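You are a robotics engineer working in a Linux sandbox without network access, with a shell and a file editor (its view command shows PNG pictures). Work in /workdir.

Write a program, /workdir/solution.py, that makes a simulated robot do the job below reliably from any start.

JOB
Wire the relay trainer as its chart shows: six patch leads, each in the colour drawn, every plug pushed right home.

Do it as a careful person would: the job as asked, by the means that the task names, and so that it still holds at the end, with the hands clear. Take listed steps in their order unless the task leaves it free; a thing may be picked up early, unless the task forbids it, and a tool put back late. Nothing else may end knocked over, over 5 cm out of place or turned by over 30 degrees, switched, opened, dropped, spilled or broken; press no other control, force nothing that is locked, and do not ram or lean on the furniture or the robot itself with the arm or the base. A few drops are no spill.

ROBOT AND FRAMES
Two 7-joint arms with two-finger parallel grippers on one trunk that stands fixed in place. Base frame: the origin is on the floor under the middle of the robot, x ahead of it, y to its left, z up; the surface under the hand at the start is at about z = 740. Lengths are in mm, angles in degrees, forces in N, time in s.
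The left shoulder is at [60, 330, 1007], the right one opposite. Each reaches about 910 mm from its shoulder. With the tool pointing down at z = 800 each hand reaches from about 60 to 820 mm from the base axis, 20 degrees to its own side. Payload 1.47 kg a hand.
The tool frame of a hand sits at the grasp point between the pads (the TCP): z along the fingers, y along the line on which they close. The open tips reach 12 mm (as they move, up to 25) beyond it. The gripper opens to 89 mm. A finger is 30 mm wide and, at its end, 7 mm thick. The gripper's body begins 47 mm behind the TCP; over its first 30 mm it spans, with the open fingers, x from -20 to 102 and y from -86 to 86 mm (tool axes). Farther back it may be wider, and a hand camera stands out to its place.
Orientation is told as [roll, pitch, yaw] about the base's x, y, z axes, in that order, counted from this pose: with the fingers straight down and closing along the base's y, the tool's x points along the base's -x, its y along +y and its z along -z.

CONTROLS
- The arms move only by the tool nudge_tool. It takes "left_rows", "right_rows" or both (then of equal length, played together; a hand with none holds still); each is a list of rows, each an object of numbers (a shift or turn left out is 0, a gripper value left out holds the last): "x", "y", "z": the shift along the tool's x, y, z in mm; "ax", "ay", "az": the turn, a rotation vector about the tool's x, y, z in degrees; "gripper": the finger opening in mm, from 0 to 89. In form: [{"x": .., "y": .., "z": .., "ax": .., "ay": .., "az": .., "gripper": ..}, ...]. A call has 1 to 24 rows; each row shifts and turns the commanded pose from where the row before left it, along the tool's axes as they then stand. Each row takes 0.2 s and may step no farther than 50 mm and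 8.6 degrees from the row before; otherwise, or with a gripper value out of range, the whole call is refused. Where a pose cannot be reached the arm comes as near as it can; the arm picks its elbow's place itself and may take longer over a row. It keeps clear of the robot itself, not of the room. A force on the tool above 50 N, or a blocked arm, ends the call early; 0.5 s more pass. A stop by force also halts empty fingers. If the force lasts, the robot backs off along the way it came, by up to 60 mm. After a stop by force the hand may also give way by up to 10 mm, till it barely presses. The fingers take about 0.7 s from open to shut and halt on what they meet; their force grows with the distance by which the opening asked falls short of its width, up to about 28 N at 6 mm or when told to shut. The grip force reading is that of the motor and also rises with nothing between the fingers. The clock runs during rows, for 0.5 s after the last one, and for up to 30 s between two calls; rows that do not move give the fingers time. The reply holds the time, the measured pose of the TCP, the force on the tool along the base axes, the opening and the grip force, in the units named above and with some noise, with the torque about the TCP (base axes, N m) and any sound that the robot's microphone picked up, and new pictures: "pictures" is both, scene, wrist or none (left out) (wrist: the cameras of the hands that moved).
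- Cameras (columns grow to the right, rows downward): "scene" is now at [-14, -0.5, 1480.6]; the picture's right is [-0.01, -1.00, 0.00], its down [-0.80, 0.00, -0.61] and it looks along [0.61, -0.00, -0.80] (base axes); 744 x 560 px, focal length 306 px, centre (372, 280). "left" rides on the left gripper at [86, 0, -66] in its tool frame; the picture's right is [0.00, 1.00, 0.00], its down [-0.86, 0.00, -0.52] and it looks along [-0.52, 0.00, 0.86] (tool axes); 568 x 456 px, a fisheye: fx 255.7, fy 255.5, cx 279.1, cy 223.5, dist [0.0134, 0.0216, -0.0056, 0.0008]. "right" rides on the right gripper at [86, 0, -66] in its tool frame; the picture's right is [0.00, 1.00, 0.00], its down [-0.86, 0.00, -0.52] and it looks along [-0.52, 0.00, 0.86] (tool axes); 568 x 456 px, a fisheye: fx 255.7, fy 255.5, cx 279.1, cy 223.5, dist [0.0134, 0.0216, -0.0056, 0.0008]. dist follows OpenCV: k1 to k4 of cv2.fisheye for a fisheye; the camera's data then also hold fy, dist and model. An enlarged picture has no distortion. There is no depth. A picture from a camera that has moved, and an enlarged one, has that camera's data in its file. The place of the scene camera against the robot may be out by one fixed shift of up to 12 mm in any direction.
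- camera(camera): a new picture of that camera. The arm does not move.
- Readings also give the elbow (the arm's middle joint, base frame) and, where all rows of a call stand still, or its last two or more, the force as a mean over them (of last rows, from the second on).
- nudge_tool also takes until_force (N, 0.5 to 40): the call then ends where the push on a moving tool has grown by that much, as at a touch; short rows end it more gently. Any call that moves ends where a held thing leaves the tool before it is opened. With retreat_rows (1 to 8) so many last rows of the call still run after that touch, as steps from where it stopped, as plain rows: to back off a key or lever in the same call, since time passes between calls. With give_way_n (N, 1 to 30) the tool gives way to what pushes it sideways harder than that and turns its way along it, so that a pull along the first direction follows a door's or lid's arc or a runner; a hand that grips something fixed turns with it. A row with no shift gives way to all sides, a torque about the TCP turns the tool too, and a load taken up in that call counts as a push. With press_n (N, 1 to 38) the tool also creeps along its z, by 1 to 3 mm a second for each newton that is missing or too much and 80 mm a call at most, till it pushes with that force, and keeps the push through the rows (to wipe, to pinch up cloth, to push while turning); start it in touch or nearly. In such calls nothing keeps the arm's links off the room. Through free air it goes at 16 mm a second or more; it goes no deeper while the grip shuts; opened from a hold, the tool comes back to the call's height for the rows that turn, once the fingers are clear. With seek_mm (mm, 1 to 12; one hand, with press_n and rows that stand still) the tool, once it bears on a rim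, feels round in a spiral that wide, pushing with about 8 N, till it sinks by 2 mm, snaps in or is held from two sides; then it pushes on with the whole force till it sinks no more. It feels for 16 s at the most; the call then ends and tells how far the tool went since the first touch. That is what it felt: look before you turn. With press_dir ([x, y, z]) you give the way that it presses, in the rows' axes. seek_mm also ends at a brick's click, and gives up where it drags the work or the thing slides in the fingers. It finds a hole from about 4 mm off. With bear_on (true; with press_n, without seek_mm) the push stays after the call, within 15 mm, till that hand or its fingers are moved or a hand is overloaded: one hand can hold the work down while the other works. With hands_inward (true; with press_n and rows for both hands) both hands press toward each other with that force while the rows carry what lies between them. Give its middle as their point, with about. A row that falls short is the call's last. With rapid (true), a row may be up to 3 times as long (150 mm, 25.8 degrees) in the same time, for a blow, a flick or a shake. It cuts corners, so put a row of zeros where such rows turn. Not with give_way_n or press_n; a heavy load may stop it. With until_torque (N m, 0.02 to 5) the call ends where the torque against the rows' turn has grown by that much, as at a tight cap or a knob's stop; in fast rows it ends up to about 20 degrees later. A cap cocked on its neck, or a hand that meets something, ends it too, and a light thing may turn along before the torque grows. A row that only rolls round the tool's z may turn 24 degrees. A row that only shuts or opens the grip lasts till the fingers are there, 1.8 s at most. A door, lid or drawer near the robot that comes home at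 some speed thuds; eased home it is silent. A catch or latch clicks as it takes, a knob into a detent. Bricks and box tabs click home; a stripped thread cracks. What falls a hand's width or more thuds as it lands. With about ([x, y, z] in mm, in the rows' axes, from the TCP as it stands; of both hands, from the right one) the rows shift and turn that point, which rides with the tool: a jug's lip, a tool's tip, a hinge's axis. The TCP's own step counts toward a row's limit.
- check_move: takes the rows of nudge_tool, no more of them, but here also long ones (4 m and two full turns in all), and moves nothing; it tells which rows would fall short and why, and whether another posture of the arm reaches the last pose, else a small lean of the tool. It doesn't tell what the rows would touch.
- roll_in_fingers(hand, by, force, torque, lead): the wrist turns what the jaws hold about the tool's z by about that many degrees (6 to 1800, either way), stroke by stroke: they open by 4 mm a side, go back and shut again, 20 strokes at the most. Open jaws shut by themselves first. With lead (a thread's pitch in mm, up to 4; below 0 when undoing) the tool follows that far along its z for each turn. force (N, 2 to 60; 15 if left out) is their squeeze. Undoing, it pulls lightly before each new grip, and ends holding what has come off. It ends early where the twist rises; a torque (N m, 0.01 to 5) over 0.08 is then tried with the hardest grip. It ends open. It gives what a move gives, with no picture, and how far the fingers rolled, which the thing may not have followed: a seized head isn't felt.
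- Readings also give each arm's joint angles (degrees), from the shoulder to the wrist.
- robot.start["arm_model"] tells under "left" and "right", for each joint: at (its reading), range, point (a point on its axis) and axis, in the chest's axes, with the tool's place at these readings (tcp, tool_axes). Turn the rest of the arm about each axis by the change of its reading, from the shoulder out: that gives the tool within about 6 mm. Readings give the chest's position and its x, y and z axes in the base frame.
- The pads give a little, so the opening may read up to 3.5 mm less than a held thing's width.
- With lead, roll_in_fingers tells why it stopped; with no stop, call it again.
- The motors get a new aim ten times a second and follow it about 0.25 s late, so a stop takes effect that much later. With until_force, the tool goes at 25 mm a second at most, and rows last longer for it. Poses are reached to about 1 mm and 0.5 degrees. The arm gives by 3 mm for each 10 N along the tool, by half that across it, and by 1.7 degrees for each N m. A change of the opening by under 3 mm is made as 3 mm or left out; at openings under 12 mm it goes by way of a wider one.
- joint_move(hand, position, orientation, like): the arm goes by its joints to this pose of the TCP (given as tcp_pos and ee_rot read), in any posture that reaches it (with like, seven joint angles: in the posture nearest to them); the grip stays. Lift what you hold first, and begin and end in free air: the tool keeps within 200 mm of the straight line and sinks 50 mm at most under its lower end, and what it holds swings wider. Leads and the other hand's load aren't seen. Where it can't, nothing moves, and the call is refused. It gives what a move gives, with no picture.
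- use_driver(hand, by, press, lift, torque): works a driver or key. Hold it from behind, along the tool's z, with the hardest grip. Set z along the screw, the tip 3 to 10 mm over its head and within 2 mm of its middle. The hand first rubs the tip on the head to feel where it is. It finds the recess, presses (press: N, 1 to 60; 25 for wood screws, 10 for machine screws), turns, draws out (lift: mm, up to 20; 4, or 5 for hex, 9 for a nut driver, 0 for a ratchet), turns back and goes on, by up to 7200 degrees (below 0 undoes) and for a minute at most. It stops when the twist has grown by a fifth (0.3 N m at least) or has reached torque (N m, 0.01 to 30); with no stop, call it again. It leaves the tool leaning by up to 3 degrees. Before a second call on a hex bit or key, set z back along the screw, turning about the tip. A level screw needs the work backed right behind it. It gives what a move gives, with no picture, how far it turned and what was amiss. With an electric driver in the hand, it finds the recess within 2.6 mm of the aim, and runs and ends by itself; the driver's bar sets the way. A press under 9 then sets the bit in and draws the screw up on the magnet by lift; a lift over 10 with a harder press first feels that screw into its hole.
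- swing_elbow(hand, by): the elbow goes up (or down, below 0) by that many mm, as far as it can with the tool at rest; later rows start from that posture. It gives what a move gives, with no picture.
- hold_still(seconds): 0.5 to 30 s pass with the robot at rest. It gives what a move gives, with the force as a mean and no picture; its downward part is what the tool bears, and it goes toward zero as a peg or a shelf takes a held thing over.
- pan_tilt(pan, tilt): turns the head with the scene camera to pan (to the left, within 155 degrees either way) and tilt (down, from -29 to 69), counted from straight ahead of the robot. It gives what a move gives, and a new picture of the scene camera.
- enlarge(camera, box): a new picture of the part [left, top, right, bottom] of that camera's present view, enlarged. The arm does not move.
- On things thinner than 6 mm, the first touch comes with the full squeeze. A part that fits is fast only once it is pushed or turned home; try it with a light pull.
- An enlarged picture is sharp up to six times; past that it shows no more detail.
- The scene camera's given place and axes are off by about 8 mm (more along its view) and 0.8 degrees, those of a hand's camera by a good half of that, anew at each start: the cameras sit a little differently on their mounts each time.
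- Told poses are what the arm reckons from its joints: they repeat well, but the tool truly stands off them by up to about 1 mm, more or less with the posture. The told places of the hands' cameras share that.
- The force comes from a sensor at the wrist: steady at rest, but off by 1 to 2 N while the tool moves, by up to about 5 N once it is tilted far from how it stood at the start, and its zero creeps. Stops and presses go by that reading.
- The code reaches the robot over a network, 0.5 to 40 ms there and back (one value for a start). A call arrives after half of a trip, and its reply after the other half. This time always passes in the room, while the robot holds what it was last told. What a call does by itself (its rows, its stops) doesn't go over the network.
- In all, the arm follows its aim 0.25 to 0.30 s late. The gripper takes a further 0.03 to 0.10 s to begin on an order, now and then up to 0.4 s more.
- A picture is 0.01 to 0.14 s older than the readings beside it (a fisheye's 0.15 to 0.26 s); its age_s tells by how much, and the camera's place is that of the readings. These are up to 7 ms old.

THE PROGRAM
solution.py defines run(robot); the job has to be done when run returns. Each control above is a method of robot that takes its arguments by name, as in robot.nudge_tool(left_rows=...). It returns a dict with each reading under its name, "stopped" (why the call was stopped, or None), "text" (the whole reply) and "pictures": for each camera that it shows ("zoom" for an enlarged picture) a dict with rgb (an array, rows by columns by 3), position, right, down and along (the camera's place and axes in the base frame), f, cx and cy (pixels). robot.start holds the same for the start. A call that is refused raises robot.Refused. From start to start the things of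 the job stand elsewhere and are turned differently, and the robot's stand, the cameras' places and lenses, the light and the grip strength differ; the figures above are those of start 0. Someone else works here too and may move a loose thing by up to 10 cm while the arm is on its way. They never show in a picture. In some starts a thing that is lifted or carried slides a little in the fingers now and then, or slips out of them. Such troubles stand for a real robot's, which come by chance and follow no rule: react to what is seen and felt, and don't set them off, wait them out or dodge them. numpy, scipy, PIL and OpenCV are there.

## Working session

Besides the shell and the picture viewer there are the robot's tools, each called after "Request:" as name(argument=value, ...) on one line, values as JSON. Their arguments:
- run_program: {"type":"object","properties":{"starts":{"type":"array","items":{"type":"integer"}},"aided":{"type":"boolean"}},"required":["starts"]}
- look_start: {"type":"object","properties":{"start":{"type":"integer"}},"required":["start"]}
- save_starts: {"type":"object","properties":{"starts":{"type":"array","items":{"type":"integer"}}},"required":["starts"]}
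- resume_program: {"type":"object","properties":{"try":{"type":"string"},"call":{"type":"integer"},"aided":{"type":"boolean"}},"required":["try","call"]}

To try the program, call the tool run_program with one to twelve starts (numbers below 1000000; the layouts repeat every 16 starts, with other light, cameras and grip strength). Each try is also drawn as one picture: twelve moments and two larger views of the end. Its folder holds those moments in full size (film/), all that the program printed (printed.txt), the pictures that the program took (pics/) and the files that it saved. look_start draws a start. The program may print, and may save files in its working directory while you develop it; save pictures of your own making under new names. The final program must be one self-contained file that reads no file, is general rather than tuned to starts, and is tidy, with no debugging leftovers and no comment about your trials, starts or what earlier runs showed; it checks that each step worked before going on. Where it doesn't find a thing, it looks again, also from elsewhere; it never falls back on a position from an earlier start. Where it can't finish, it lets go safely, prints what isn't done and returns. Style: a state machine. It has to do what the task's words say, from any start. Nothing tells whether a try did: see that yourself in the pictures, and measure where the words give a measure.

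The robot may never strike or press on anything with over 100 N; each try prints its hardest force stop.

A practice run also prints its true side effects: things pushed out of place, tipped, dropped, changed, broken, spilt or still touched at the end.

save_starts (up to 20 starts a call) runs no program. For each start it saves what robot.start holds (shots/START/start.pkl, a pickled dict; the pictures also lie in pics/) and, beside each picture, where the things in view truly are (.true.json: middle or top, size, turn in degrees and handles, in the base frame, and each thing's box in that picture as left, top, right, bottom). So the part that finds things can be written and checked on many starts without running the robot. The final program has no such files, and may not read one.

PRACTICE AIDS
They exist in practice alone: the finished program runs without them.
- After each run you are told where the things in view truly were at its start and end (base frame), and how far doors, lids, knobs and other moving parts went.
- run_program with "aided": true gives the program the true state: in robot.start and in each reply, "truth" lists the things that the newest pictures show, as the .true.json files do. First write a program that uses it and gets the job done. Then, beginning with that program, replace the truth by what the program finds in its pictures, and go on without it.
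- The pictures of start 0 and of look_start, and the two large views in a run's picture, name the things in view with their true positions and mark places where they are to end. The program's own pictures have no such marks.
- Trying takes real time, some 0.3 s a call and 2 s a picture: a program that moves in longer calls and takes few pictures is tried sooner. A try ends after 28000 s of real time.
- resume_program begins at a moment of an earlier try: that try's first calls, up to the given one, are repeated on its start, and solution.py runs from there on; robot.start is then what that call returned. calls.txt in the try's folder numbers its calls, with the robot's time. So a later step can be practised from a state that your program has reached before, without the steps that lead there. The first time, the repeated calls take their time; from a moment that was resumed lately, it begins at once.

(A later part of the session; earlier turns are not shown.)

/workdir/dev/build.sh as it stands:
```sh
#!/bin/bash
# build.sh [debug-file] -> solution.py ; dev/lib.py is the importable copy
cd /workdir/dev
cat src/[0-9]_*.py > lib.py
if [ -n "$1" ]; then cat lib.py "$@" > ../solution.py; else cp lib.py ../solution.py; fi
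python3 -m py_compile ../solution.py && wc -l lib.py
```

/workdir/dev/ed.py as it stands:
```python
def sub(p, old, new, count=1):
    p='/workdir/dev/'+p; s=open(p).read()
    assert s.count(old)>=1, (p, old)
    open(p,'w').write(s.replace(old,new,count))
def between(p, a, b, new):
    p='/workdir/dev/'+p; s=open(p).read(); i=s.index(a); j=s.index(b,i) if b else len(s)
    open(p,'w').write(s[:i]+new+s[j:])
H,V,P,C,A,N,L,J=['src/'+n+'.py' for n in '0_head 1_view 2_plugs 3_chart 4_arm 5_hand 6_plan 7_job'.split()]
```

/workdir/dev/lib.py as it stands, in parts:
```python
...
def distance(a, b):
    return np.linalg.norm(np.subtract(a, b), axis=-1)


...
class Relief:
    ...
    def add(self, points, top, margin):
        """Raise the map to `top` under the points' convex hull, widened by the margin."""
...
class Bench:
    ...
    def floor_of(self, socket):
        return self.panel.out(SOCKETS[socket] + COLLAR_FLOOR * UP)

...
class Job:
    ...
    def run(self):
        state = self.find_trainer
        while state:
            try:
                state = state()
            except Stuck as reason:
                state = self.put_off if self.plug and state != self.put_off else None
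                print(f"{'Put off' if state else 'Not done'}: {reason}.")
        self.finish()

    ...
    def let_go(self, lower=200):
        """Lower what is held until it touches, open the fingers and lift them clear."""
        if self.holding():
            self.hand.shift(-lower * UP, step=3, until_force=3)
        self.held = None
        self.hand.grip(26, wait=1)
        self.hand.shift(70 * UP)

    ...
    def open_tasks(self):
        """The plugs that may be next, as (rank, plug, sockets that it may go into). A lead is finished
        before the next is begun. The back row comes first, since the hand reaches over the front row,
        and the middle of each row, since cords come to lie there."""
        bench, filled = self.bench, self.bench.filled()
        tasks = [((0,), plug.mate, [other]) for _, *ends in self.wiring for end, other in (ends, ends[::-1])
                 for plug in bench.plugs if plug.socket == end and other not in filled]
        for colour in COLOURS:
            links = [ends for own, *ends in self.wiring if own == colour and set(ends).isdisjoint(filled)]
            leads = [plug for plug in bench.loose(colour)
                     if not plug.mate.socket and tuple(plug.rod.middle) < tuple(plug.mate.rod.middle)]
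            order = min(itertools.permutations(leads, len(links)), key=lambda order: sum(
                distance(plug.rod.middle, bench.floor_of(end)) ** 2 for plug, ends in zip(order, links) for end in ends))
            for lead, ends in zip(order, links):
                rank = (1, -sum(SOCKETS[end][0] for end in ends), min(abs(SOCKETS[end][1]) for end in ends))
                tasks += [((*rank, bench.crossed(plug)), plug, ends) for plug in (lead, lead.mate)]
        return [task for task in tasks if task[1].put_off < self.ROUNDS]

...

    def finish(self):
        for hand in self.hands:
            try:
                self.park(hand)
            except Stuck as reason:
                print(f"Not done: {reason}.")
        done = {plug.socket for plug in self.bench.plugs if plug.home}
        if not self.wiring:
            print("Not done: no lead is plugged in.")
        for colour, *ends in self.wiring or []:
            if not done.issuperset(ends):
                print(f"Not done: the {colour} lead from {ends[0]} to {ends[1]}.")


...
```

```bash
cd /workdir; cat dev/src/2_plugs.py dev/src/3_chart.py
```

```text
# ---------------------------------------------------------------- loose plugs

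OUTWARDS = np.array([direction(a)[:2] for a in range(0, 360, 15)])
LYING_FLAT = np.diag([0.03, 0.03, 2, 1, 1, 60])  # a stiffness for trace_plug


def tail_evidence(view, colour, rod):
    """Above 0 where the view shows the white sleeve and the cord at the rod's tail, not its tip."""
    def evidence(rod):
        across = unit(np.cross(rod.axis, rod.middle - view.frame.origin))
        sleeve = rod.at(np.arange(51.0, 57))[:, None] + np.outer(span(2, 1), across)
        cord = rod.at(np.arange(64.0, 71))[:, None] + np.outer(span(4, 1), across)
        return (lightness(view.sample(sleeve)).mean() / 255
                + tint(view.sample(cord), colour).max(1).mean())
    return evidence(rod) - evidence(rod.flipped())


def bridged_tint(view, colour, resample, per_mm):
    """The colour's tint in a resampled picture, carried on under the cords of other leads."""
    own = resample(tint(view.rgb, colour))
    other = np.max([resample(tint(view.rgb, name)) for name in COLOURS if name != colour], axis=0) > 0.22
    crossed = cv2.dilate(other.astype(np.uint8), disc(3 * per_mm)) > 0
    return np.where(crossed, cv2.morphologyEx(own, cv2.MORPH_CLOSE, disc(11 * per_mm)), own)


def spot_plugs(view, colour, points, usable):
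    """Rough places of the plugs of a colour, from the picture laid onto a grid of points 1 mm apart."""
    flat = bridged_tint(view, colour, lambda image: view.sample(points, image) * usable, 1)
    thick = cv2.morphologyEx(cv2.morphologyEx(flat, cv2.MORPH_CLOSE, disc(3)), cv2.MORPH_OPEN, disc(9))
    count, labels = cv2.connectedComponents((thick > 0.25).astype(np.uint8))
    rods = []
    for label in range(1, count):
        blob = labels == label
        blob &= thick > 0.55 * thick[blob].max()
        if 170 < blob.sum() < 2000:
            cloud = points[blob]
            axis = np.linalg.svd(cloud[:, :2] - cloud[:, :2].mean(0), full_matrices=False)[2][0]
            rod = Rod.around(np.median(cloud, axis=0), np.r_[axis, 0])
            rods.append(rod if tail_evidence(view, colour, rod) > 0 else rod.flipped())
    return rods


def body_outline(view, colour, rod):
    """How far the picture's plug body near the rod extends in each direction, in pixels, or None."""
    scale = view.pixels_per_mm(rod.middle)
    middle = view.project(rod.middle)
    if not view.shows(rod.middle, border=12 * scale):
        return None
    magnify = 4 / scale  # the cut-out has four pixels to the millimetre
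    shift = np.c_[magnify * np.eye(2), 140 - magnify * middle]
    strength = bridged_tint(view, colour, lambda image: cv2.warpAffine(image, shift, (281, 281)), 4)
    strength = cv2.GaussianBlur(strength, (0, 0), 1.0)
    level = np.percentile(strength[116:165, 116:165], 85)
    if level < 0.25:
        return None
    mask = cv2.morphologyEx((strength > 0.52 * level).astype(np.uint8), cv2.MORPH_CLOSE, disc(15))
    count, labels, _, centres = cv2.connectedComponentsWithStats(
        cv2.morphologyEx(mask, cv2.MORPH_OPEN, disc(25)))
    if count < 2:
        return None
    body = (labels == 1 + np.argmin(distance(centres[1:], [140, 140]))).astype(np.uint8)
    pixels = np.argwhere(cv2.dilate(body, disc(7)) & mask)[:, ::-1]
    return (((pixels - 140) / magnify + middle) @ OUTWARDS.T).max(0)


def fit_plug(sightings, guess, trust_height):
    """The rod whose body best fits the outlines, given with their views, and the misfit in mm."""
    def unpack(x):
        return Rod.around(x[:3], direction(x[3], x[4]))

    def misfits(x):
        rings = unpack(x).rings(PROFILE[4:8])
        return np.concatenate([
            ((view.project(rings) @ OUTWARDS.T).max(0) - outline) / view.pixels_per_mm(x[:3]) + x[5]
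            for view, outline in sightings])

    start = np.r_[guess.middle, azimuth_of(guess.axis), elevation_of(guess.axis), 0]
    weights = np.array([0, 0, 10, 0, 3, 3] if trust_height else [0, 0, 0.01, 0, 0.02, 3])
    fit = least_squares(lambda x: np.r_[misfits(x), (x - start) * weights], start,
                        loss="soft_l1", f_scale=0.5, x_scale=[1, 1, 1, 4, 4, 1], max_nfev=40)
    return unpack(fit.x), np.sqrt(np.mean(misfits(fit.x) ** 2))


def plug_edges(rod, eye, held):
    """Points where the eye sees an edge of the plug, the directions across these edges, and whether
    the lead's colour lies on that side (1), on the other (-1) or need not lie on either (0).
    The pads hide the flanks of a held plug, and its front end mirrors the panel."""
    near = unit(np.cross(rod.axis, np.cross(eye - rod.middle, rod.axis)))
    side = np.cross(rod.axis, near)
    angles = np.radians(np.arange(0, 360, 12))[:, None]
    circle = np.cos(angles) * near + np.sin(angles) * side
    rings = PROFILE[[1, 3, 4, 5, 6, 7, 8, 9, 10]]
    lengths = np.r_[3:16:2, 20:45:2.5, 49.5:59:1.5]
    flank = np.interp(lengths, *PROFILE.T)[:, None] * side
    points = np.concatenate([rod.at(along) + radius * circle for along, radius in rings]
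                            + [rod.at(lengths) + flank, rod.at(lengths) - flank])
    tangents = np.concatenate([np.cross(rod.axis, circle)] * len(rings) + [[rod.axis] * 2 * len(lengths)])
    rays = unit(points - eye)
    normals = unit(np.cross(rays, tangents))

    def part_seen(through):
        samples = through[:, None] + np.arange(-35, 35, 0.2)[:, None] * rays[:, None] - rod.tip
        along = -samples @ rod.axis
        inside = np.sum(samples ** 2, -1) - along ** 2 < np.interp(along, *PROFILE.T) ** 2
        first = along[np.arange(len(through)), inside.argmax(1)]
        return np.where(inside.any(1), np.searchsorted(PART_ENDS, first), len(PART_ENDS) + 1)

    ahead, behind = part_seen(points + 0.15 * normals), part_seen(points - 0.15 * normals)
    edge, signs = ahead != behind, PART_COLOURED[ahead] - PART_COLOURED[behind]
    if held:
        edge &= np.abs((points - rod.tip) @ side) < 4.8
        signs *= (points - rod.middle) @ rod.axis < 0
    return points[edge], normals[edge], signs[edge]


def lead_contrast(view, colour, blur):
    """An image that is high on the lead's colour and low on white."""
    return cv2.GaussianBlur(tint(view.rgb, colour) - lightness(view.rgb) / 255, (0, 0), blur)


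def edge_strength(view, image, points, normals, signs, width):
    step = view.sample(points + width * normals, image) - view.sample(points - width * normals, image)
    return np.where(signs == 0, np.abs(step), signs * step)


def trace_plug(view, colour, rod, expected, stiffness, held=False):
    """Move the rod onto the plug's edges. The matrix `stiffness` acts on how far its middle and its
    axis are from the expected ones. Gives the rod and the share of its edges that were found."""
    image = lead_contrast(view, colour, 0.8)
    width = max(0.25, 0.8 / view.pixels_per_mm(rod.middle))
    for reach in 2.5, 1.8, 1.2, 0.8, 0.8:
        points, normals, signs = plug_edges(rod, view.frame.origin, held)
        offsets = span(reach, 0.1)
        strength = edge_strength(view, image, points[:, None] + offsets[:, None] * normals[:, None],
                                 normals[:, None], signs[:, None], width)
        best = np.argmax(strength * (1 - 0.3 * (offsets / reach) ** 2), axis=1)
        clear = np.clip(strength.max(1) / 0.2, 0, 1) * (best > 0) * (best < len(offsets) - 1) * view.shows(points)
        rows = np.c_[normals, normals * ((points - rod.middle) @ rod.axis)[:, None]]
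        drift = np.r_[rod.middle - expected.middle, rod.axis - expected.axis]
        change = np.zeros(6)
        for _ in range(6):
            trust = clear / np.hypot(1, (rows @ change - offsets[best]) / (0.25 * reach)) ** 1.5
            change = np.linalg.lstsq(np.vstack([rows * trust[:, None], stiffness, np.r_[0, 0, 0, 1e3 * rod.axis]]),
                                     np.r_[offsets[best] * trust, -stiffness @ drift, 0], rcond=None)[0]
        rod = Rod.around(rod.middle + change[:3], unit(rod.axis + change[3:]))
    return rod, np.mean((clear > 0.25) & (np.abs(rows @ change - offsets[best]) < 0.4))


def likely_plugs(views, colour, guesses, held=False):
    """Guesses are a rod, moves to try with it and a penalty for each. Gives each rod after the move
    with which it best fits the edges in the views, the best rod first."""
    images = [lead_contrast(view, colour, max(0.3 * view.pixels_per_mm(guesses[0][0].middle), 0.6)) for view in views]
    found = []
    for rod, moves, penalties in guesses:
        score = -penalties
        for view, image in zip(views, images):
            points, normals, signs = plug_edges(rod, view.frame.origin, held)
            width = max(0.45, 0.9 / view.pixels_per_mm(rod.middle))
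            strength = edge_strength(view, image, points + moves[:, None], normals, signs, width)
            score = score + np.clip(strength, -0.1, 0.3).mean(1)
        found.append((score.max(), Rod(rod.tip + moves[score.argmax()], rod.axis)))
    return [rod for _, rod in sorted(found, key=lambda item: -item[0])]


def is_plug(view, colour, rod):
    """Whether the view shows a coloured body, a white tail and a plug's edges at the rod, and no
    mere bunch of cord. Other leads may hide a part of it."""
    across = unit(np.cross(rod.axis, rod.middle - view.frame.origin))
    pixels = view.sample(rod.at(np.arange(21.0, 44, 2))[:, None] + np.outer(span(4.5, 1.5), across))
    own, anyone = tint(pixels, colour) > 0.25, lead_tint(pixels) > 0.25
    coloured = own.sum() / max(np.sum(own | ~anyone), 0.5 * own.size)
    edges = trace_plug(view, colour, rod, rod, LYING_FLAT)[1]
    return coloured + min(tail_evidence(view, colour, rod), 0.5) + edges > 1.55


def pick_out_plugs(view, colour, rough):
    """The one or two plugs whose edges show round a rough place, where they touch or are covered."""
    moves = lattice(span(18, 1.5), span(18, 1.5), [0])
    guesses = [(Rod.around(rough.middle, direction(azimuth)), moves, 0) for azimuth in range(0, 360, 12)]
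    rods = []
    for _ in range(2):
        rod = likely_plugs([view], colour, guesses)[0]
        rod, share = trace_plug(view, colour, rod, rod, LYING_FLAT)
        if share > 0.5:
            rods.append(rod)
        body = rod.at(np.arange(20.0, 45, 4))
        guesses = [(guess, moves, 1.0 * (distance((guess.middle + moves)[:, None], body).min(1) < 11))
                   for guess, *_ in guesses]
    return rods


def make_out_plugs(view, colour, rough):
    """The plugs, taken to lie flat, that the view shows at a rough place."""
    outline = body_outline(view, colour, rough)
    if outline is None:
        return []
    rod, misfit = fit_plug([(view, outline)], rough, trust_height=True)
    rods = [max(rod, rod.flipped(), key=lambda rod: tail_evidence(view, colour, rod))]
    if misfit > 1.5 or tail_evidence(view, colour, rods[0]) < 0.3:
        rods = pick_out_plugs(view, colour, rough) or rods
    return [rod for rod in rods if is_plug(view, colour, rod)]


def distinct(rods):
    """The rods, without those that repeat an earlier one."""
    return [rod for count, rod in enumerate(rods)
            if all(distance(rod.middle, other.middle) > 10 for other in rods[:count])]


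def measure_lying_plug(far, close, colour, rough):
    """The plug's place from two views, and the share of its edges that were found. It may lie flat,
    or rest on its front end with the tail lifted by the cord, or lean on something."""
    moves = lattice(span(12, 1.0), span(12, 1.0), [0])
    guesses = []
    for swing, dip in lattice(span(12, 4.0), range(0, 31, 6)):
        axis = direction(azimuth_of(rough.axis) + swing, -dip)
        lowest = Rod.around(np.zeros(3), axis).rings(PROFILE[1:7])[:, 2].min()
        guesses.append((Rod.around(rough.middle - (BODY_RADIUS + lowest) * UP, axis), moves, 0.0003 * dip))
    starts = [likely_plugs([far, close], colour, guesses)[0],
              likely_plugs([close], colour, [guess for guess in guesses if guess[2] == 0])[0]]
    resting = [trace_plug(close, colour, start, start, LYING_FLAT) for start in starts]
    sightings = [(view, body_outline(view, colour, rough)) for view in (far, close)]
    if all(outline is not None for _, outline in sightings):
        starts.append(fit_plug(sightings, rough, trust_height=False)[0])
    free = [trace_plug(close, colour, start, start, np.diag([0.05] * 3 + [1] * 3)) for start in starts]
    rod, share = max([(rod, share + 0.08) for rod, share in resting] + free, key=lambda fit: fit[1])
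    return Rod(rod.tip + np.clip(rough.middle[2] - rod.middle[2], 0, 4) * UP, rod.axis), share


def measure_held_plug(view, colour, tool, expected):
    """How the plug sits between the fingers, in the tool's frame, and the share of its edges found.
    It may have turned about the pinch and slid, more readily along itself than across."""
    expected, closing = expected.out(tool), tool.axes[:, 1]
    shifts = lattice(span(16, 0.8), span(8, 0.8), span(4, 1.0))
    guesses = []
    for pitch in span(42, 3.0):
        axis = turn(closing * pitch) @ expected.axis
        guesses.append((Rod(expected.at(PINCHED_AT) + PINCHED_AT * axis, axis),
                        shifts @ [axis, np.cross(axis, closing), closing],
                        np.abs(shifts) @ [0.0006, 0.002, 0] + 0.0003 * abs(pitch)))
    fits = []
    for rod in likely_plugs([view], colour, guesses, held=True)[:3]:
        across = np.cross(rod.axis, closing)
        stiffness = np.array([np.r_[0.4 * across, 0.4 * (BODY_MIDDLE - PINCHED_AT) * across],
                              np.r_[0.05 * rod.axis, 0, 0, 0], np.r_[0, 0, 0, across], np.r_[0, 0, 0, 30 * closing]])
        fits.append(trace_plug(view, colour, rod, expected, stiffness, held=True))
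    rod, share = max(fits, key=lambda fit: fit[1])
    return rod.into(tool), share


def measure_standing_plug(view, colour, seated):
    """How far the plug in a socket stands proud, or NaN where cords hide its shoulder, and whether
    it is there at all."""
    moves = lattice([0], span(1.5, 0.5), np.arange(-3, 12, 0.5))
    guess = likely_plugs([view], colour, [(seated, moves, 0)])[0]
    rod, share = trace_plug(view, colour, guess, guess, np.diag([30, 0.3, 0.03, 300, 300, 0]))
    front = unit((view.frame.origin - rod.middle) * [1, 1, 0])
    strip = 3.3 * front + np.outer(span(1.5, 0.75), np.cross(front, UP))
    shoulder, sleeve = (view.sample(rod.at(start + np.arange(0, 3.1, 0.5))[:, None] + strip) for start in (44, 49.5))
    clear = np.mean(tint(shoulder, colour) > 0.3) > 0.7 and np.mean(lightness(sleeve) > 110) > 0.7
    body = view.sample(seated.rings([(along, 4) for along in range(30, 45, 2)])[None])
    there = share > 0.36 or np.mean(tint(body, colour) > 0.2) > 0.3
    return (rod.tip - seated.tip)[2] if clear else np.nan, there


def trace_cord(views, colour, rod, step=5.0, count=30):
    """Follow the cord from the rod's tail, along the smooth curve that the views agree on best.
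    Gives points a step apart, and for each the number of views that show the cord there."""
    images = [cv2.GaussianBlur(np.minimum(tint(view.rgb, colour), 0.5), (0, 0), 1.0) for view in views]

    def seen_at(points):
        return np.array([view.sample(points, image) for view, image in zip(views, images)])

    bends = lattice(*[span(0.3, 0.15)] * 3)
    paths = (rod.at(TAIL + 3) + lattice(span(9, 1.5), span(9, 1.5), np.arange(-4, 26, 1.5)))[:, None]
    headings, scores = np.tile(-rod.axis, (len(paths), 1)), seen_at(paths).sum(0)[:, 0]
    for _ in range(count):
        cells = np.rint(np.c_[paths[:, -1], 5 * headings])[np.argsort(-scores)]
        keep = np.argsort(-scores)[np.sort(np.unique(cells, axis=0, return_index=True)[1])[:300]]
        ways = unit(headings[keep, None] + bends)
        points = paths[keep, -1:] + step * ways
        scores = (scores[keep, None] + seen_at(points).sum(0)
                  - 1.5 * distance(ways, headings[keep, None]) ** 2).ravel()
        paths = np.concatenate([np.repeat(paths[keep], len(bends), axis=0), points.reshape(-1, 1, 3)], 1)
        headings = ways.reshape(-1, 3)
    path = paths[np.argmax(scores)]
    return path, (seen_at(path[None])[:, 0] > 0.22).sum(0)


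def cord_distances(view, points, usable, colour, rods):
    """For each pair of rods, a cost of getting from tail to tail that is low along a cord."""
    flat = (view.sample(points, tint(view.rgb, colour)) * usable)
    flat = cv2.dilate(flat, disc(3))[::3, ::3]
    places = points[::3, ::3].reshape(-1, 3)
    toll = np.interp(flat, [0.08, 0.25], [30, 1]).ravel()
    index = np.arange(toll.size).reshape(flat.shape)
    a = np.concatenate([index[1:].ravel(), index[:, 1:].ravel()])
    b = np.concatenate([index[:-1].ravel(), index[:, :-1].ravel()])
    graph = coo_matrix((toll[a] + toll[b], (a, b)), shape=(toll.size,) * 2)
    tails = [np.argmin(distance(places, rod.at(TAIL + 4))) for rod in rods]
    for rod in rods:
        body = distance(places, rod.at(25.0)) < 22
        graph.data[body[a] | body[b]] = 60
    return dijkstra(graph.tocsr(), directed=False, indices=tails)[:, tails]


# ---------------------------------------------------------------- the chart

def chart_planes():
    """Planes in which the chart's face may stand, scaled so that its symbols match the sockets."""
    for x, yaw in itertools.product(range(720, 1100, 20), range(-24, 25, 6)):
        axes = turn(UP * yaw) @ turn([0, CHART_TILT - 90, 0])
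        yield Frame(np.array([x, -40.0, 980.0]), axes * CHART_SCALE)


def flatten_chart(view, plane):
    """The chart's socket field as a straight picture with its grid, and the symbols' pixels."""
    symbols = find_collars(view, plane, leeway=0.35)
    if len(symbols) < 10:
        return None
    pixels = view.project(np.array(list(symbols.values())))
    places = np.array([SOCKETS[name][:2] for name in symbols])
    mapping, _ = cv2.findHomography(places, pixels, cv2.RANSAC, 2.5 * view.pixels_per_mm(plane.origin))
    if mapping is None:
        return None
    points = grid(span(70, 1.0) - 50, span(185, 1.0))
    pixels = cv2.perspectiveTransform(points[..., :2], mapping).astype(np.float32)
    return cv2.remap(view.rgb, pixels[..., 0], pixels[..., 1], cv2.INTER_LINEAR), points


def trace_lines(on_line, points):
    """The cheapest way along the lines between each two symbols that have one, as its cost beyond
    its length and its pixels. Bends cost extra, so a way runs straight on where two lines cross."""
    from_symbol = {name: distance(points, place) for name, place in SOCKETS.items()}
    toll = np.where(on_line, 1.0, 14.0)
    toll[np.min(list(from_symbol.values()), axis=0) < SYMBOL_RADIUS] = 200
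    index, toll = np.arange(toll.size).reshape(toll.shape), toll.ravel()
    here = index[1:-1, 1:-1].ravel()
    steps = [(1, 0), (1, 1), (0, 1), (-1, 1), (-1, 0), (-1, -1), (0, -1), (1, -1)]
    edges = []
    for way, step in enumerate(steps):
        there = here + step[0] * index.shape[1] + step[1]
        for bend in (-1, 0, 1):
            edges.append((here * 8 + (way + bend) % 8, there * 8 + way,
                          toll[there] * np.hypot(*step) + 40 * abs(bend)))
    a, b, cost = (np.concatenate(column) for column in zip(*edges))
    graph = coo_matrix((cost, (a, b)), shape=(toll.size * 8,) * 2).tocsr()
    rims = {name: index[on_line & (gap < SYMBOL_RADIUS + 1.5)] for name, gap in from_symbol.items()}
    rims = {name: (rim[:, None] * 8 + np.arange(8)).ravel() for name, rim in rims.items() if len(rim)}
    ways = {}
    for start, end in itertools.combinations(rims, 2):
        costs, before, _ = dijkstra(graph, indices=rims[start], min_only=True, return_predecessors=True)
        states = [rims[end][np.argmin(costs[rims[end]])]]
        while before[states[-1]] >= 0:
            states.append(before[states[-1]])
        pixels = np.array(states) // 8
        if np.sum(toll[pixels] > 1) <= 18:
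            drawn = np.isin(index, pixels).astype(np.uint8)
            ways[start, end] = (costs[states[0]] - len(pixels), cv2.dilate(drawn, disc(9)) > 0)
    return ways


def read_wiring(picture, points):
    """The chart's connections as (colour, socket, socket), or None where they are not clear."""
    off_symbols = np.min([distance(points, place) for place in SOCKETS.values()], 0) > SYMBOL_RADIUS
    wiring = []
    for colour in COLOURS:
        strength = cv2.morphologyEx(tint(picture, colour), cv2.MORPH_TOPHAT, disc(9)) * off_symbols
        on_line = strength > 0.45 * max(np.percentile(strength, 99.6), 0.15)
        ways = trace_lines(on_line, points)
        readings = [(np.inf, np.inf, ())]
        for count in (1, 2, 3):
            for pairs in itertools.combinations(ways, count):
                if len({name for pair in pairs for name in pair}) == 2 * count:
                    left_over = np.sum(on_line & ~np.any([ways[pair][1] for pair in pairs], axis=0))
                    readings.append((sum(ways[pair][0] for pair in pairs) + 5 * left_over, left_over, pairs))
        _, left_over, pairs = min(readings)
        if left_over > 0.12 * on_line.sum():
            return None
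        wiring += [(colour, *pair) for pair in pairs]
    sockets = {name for link in wiring for name in link[1:]}
    return wiring if len(wiring) == LEAD_COUNT and len(sockets) == 2 * LEAD_COUNT else None
```

```bash
cd /workdir; cat dev/src/4_arm.py; python3 -m pyflakes dev/lib.py 2>&1 | head; awk 'length>120' dev/lib.py | head
```

```text
# ---------------------------------------------------------------- the arm and what is in its way

def box_points(xs, ys, zs, step):
    """Points on the faces of a box."""
    ticks = [np.linspace(a, b, max(2, int(np.ceil(abs(b - a) / step)) + 1)) for a, b in (xs, ys, zs)]
    points = np.stack(np.meshgrid(*ticks, indexing="ij"), -1)
    on_face = np.ones(points.shape[:3], bool)
    on_face[1:-1, 1:-1, 1:-1] = False
    return points[on_face]


def finger_points(opening):
    """The outline of both fingers in the tool's frame."""
    half = opening / 2
    finger = np.concatenate([box_points((-15, 15), (half, half + 7), (15, 25), 7.5),
                             box_points((-15, 15), (half, half + 14), (-20, 14), 10)])
    return np.concatenate([finger, finger * [1, -1, 1]])


def hand_points(opening):
    """The outline of the gripper behind its fingers, with the camera, in the tool's frame."""
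    half = opening / 2
    link = np.linspace([7, half + 14, -20], [7, half + 52, -45], 6)
    side = np.concatenate([box_points((-13, 13), (half, half + 18), (-47, -25), 11),
                           link, link * [-1, 1, 1]])
    return np.concatenate([side, side * [1, -1, 1],
                           box_points((-22, 31), (-52, 52), (-77, -47), 13),
                           box_points((-37, 37), (-50, 50), (-160, -77), 25),
                           box_points((-57, -33), (-17, 17), (-121, -83), 17),
                           box_points((70, 104), (-18, 18), (-107, -66), 12),
                           box_points((104, 116), (-18, 18), (-100, -80), 12),
                           box_points((-38, 38), (-38, 38), (-290, -160), 40)])


class Relief:
    """A height map of what the arm must keep off."""
    STEP = 2.0
    CORNER = np.array([0.0, -900.0])

    def __init__(self, level):
        self.heights = np.full((650, 900), level, np.float32)

    def cells(self, points):
        cells = np.rint((points[..., :2] - self.CORNER) / self.STEP).astype(int)
        return np.clip(cells, 0, np.array(self.heights.shape) - 1)

    def add(self, points, top, margin):
        """Raise the map to `top` under the points' convex hull, widened by the margin."""
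        angles = np.linspace(0, 360, 12, endpoint=False)
        rim = np.reshape(points, (-1, 1, 3)) + margin * np.array([direction(a) for a in angles])
        cells = self.cells(rim.reshape(-1, 3))
        low, high = cells.min(0), cells.max(0) + 1
        mask = np.zeros(high - low, np.uint8)
        cv2.fillConvexPoly(mask, cv2.convexHull((cells - low)[:, ::-1].astype(np.int32)), 1)
        part = self.heights[low[0]:high[0], low[1]:high[1]]
        part[mask > 0] = np.maximum(part[mask > 0], top)

    def gap(self, points):
        """How high each point is above the map."""
        cells = self.cells(points)
        return points[..., 2] - self.heights[cells[..., 0], cells[..., 1]]


def carried_along(positions, axes, points):
    """Points of the tool's frame at many poses of the tool."""
    return positions[:, None] + points @ np.swapaxes(axes, 1, 2)


class Arm:
    """The kinematics of one arm, for many sets of joint angles at once."""
    LINK_RADIUS = 52.0

    def __init__(self, start, side):
        model = start["arm_model"][side]
        chest = Frame(np.array(start["chest position"]), np.array(start["chest axes"]).T)
        self.zero, self.limits = np.array(model["at"]), np.array(model["range"]).T
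        self.pivots = chest.out(model["point"])
        self.hinges = unit(np.array(model["axis"]) @ chest.axes.T)
        u, _, vt = np.linalg.svd(chest.axes @ np.array(model["tool_axes"]).T)
        self.tool = Frame(chest.out(model["tcp"]), u @ vt)
        self.sign = 1 if side == "left" else -1

    def forward(self, joints):
        """The tool's positions and axes, and the joints' pivots and hinges."""
        joints = np.atleast_2d(joints)
        axes, shift = np.tile(np.eye(3), (len(joints), 1, 1)), np.zeros((len(joints), 3))
        pivots, hinges = [], []
        for pivot, hinge, angles in zip(self.pivots, self.hinges, (joints - self.zero).T):
            pivots.append(axes @ pivot + shift)
            hinges.append(axes @ hinge)
            axes = axes @ turn(angles[:, None] * hinge)
            shift = pivots[-1] - axes @ pivot
        return (axes @ self.tool.origin + shift, axes @ self.tool.axes,
                np.stack(pivots, 1), np.stack(hinges, 1))

    def pose(self, joints):
        positions, axes, _, _ = self.forward(joints)
        return Frame(positions[0], axes[0])

    def solve(self, positions, axes, seeds, rounds=36):
        """Joint angles for these poses, each from its seed, and whether each pose is reached."""
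        joints = np.array(np.atleast_2d(seeds), float)
        low, high = self.limits[0] + 6, self.limits[1] - 6
        low[3] = 36  # short of the stretched elbow
        for count in range(rounds):
            now, now_axes, pivots, hinges = self.forward(joints)
            miss = np.c_[(positions - now) / 250, np.radians(turn_of(axes @ np.swapaxes(now_axes, 1, 2)))]
            columns = np.concatenate([np.cross(hinges, now[:, None] - pivots) / 250, hinges], -1)
            jacobian = np.swapaxes(columns, 1, 2)
            wish = 0.01 * (np.maximum(low + 12 - joints, 0) - np.maximum(joints - high + 12, 0))
            wish[:, 2] -= 0.002 * joints[:, 2]
            wish *= count < rounds - 10
            push = np.linalg.solve(jacobian @ columns + 2e-3 * np.eye(6),
                                   miss[..., None] - jacobian @ wish[..., None])
            step = (columns @ push)[..., 0] + wish
            step *= np.minimum(1, 0.4 / (np.abs(step).max(1, keepdims=True) + 1e-9))
            joints = np.clip(joints + np.degrees(step), low, high)
        return joints, np.linalg.norm(miss, axis=1) < 1e-3

    def postures(self, poses, present):
        """Joint angles that reach these poses, from several seeds, and the index of each one's pose."""
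        wrists = [(60, -130), (60, 0), (60, 130), (-50, 0)]
        index = np.repeat(np.arange(len(poses)), len(wrists) + 1)
        seeds = []
        for pose in poses:
            bearing = -self.sign * azimuth_of(pose.origin - self.pivots[0])
            seeds += [present] + [[bearing, 25, 0, 115, 0, bend, spin] for bend, spin in wrists]
        joints, reached = self.solve(np.array([pose.origin for pose in poses])[index],
                                     np.array([pose.axes for pose in poses])[index], seeds)
        return joints[reached], index[reached]

    def strain(self, joints):
        """A cost that grows near the joints' limits, the stretched elbow and a wound-up wrist."""
        room = np.minimum(joints - self.limits[0], self.limits[1] - joints)
        return (np.maximum(18 - room, 0).sum(1) / 6 + np.maximum(65 - joints[:, 3], 0) / 10
                + np.abs(joints[:, [2, 4, 6]]) @ [1 / 60, 1 / 90, 1 / 180])

    def link_gap(self, joints, relief):
        """How far the forearm and the wrist stay above the map."""
        pivots = self.forward(joints)[2]
        spine = np.concatenate([np.linspace(pivots[:, 3], pivots[:, 4], 7, axis=1), pivots[:, 6:]], 1)
        skin = [-UP] + [direction(a, -35) for a in range(0, 360, 60)]
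        return relief.gap(spine[:, :, None] + self.LINK_RADIUS * np.array(skin)).min((1, 2))

    def route(self, start, goal, allowed, stray, depth=2):
        """Postures to pass by straight moves of the joints, up to the goal, or None. `allowed`
        judges postures; `stray` is how far the tool may leave the straight line."""
        count = int(np.clip(np.abs(goal - start).max() / 3, 8, 40))
        way = np.linspace(start, goal, count)
        positions = self.forward(way)[0]
        line = np.linspace(positions[0], positions[-1], count)
        sinks = positions[:, 2].min() < line[:, 2].min() - 35
        if not sinks and distance(positions, line).max() < stray and allowed(way[1:-1]).all():
            return [goal]
        if depth == 0:
            return None
        halfway = (start + goal) / 2
        vias = line.mean(0) + np.array([[0, 0, 0], [0, 0, 25], [0, 0, 55], [-60, 0, 30], [0, 0, 100],
                                        [-80, 0, 80], [0, 0, 170]])
        joints, reached = self.solve(vias, self.pose(halfway).axes, [halfway] * len(vias), rounds=20)
        for via in joints[reached & allowed(joints)]:
            first = self.route(start, via, allowed, stray, depth - 1)
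            second = first and self.route(via, goal, allowed, stray, depth - 1)
            if second:
                return first + second
        return None


def trip(start, goals):
    """A cost for the way from one posture to others."""
    return np.abs(goals - start).max(-1) / 120

python3.13: No module named pyflakes
                distance(plug.rod.middle, bench.floor_of(end)) ** 2 for plug, ends in zip(order, links) for end in ends))
                    return self.lay_aside if not style.fit_to_plug_in else self.carry if plug.mate.socket else self.hoist
```

```bash
cd /workdir/dev; python3 - <<'E'
from ed import *
sub(J,'''            order = min(itertools.permutations(leads, len(links)), key=lambda order: sum(
                distance(plug.rod.middle, bench.floor_of(end)) ** 2 for plug, ends in zip(order, links) for end in ends))
''','''            order = min(itertools.permutations(leads, len(links)),
                        key=lambda order: sum(distance(plug.rod.middle, bench.floor_of(end)) ** 2
                                              for plug, ends in zip(order, links) for end in ends))
''')
sub(J,'''                    return self.lay_aside if not style.fit_to_plug_in else self.carry if plug.mate.socket else self.hoist
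''','''                    onwards = self.carry if plug.mate.socket else self.hoist
                    return onwards if style.fit_to_plug_in else self.lay_aside
''')
sub(J,'''            except Stuck as reason:
                state = self.put_off''','''            except (Stuck, self.robot.Refused) as reason:
                state = self.put_off''')
sub(J,'''    def finish(self):
        for hand in self.hands:
''','''    def finish(self):
        """Clear the hands, and tell what is left undone."""
        if self.held:
            self.let_go()
        for hand in self.hands:
''')
E
./build.sh debug.py; awk 'length>120' lib.py; python3 - <<'E'
import ast,re
src=open('/workdir/dev/lib.py').read()
t=ast.parse(src)
names=set()
for n in ast.walk(t):
    if isinstance(n,(ast.FunctionDef,ast.ClassDef)): names.add(n.name)
for n in t.body:
    if isinstance(n,ast.Assign):
        for x in ast.walk(n.targets[0]):
            if isinstance(x,ast.Name): names.add(x.id)
for n in sorted(names):
    if len(re.findall(r'\b'+n+r'\b',src))<2 and not n.startswith('__'): print('unused',n)
E
```

```text
2105 lib.py
```

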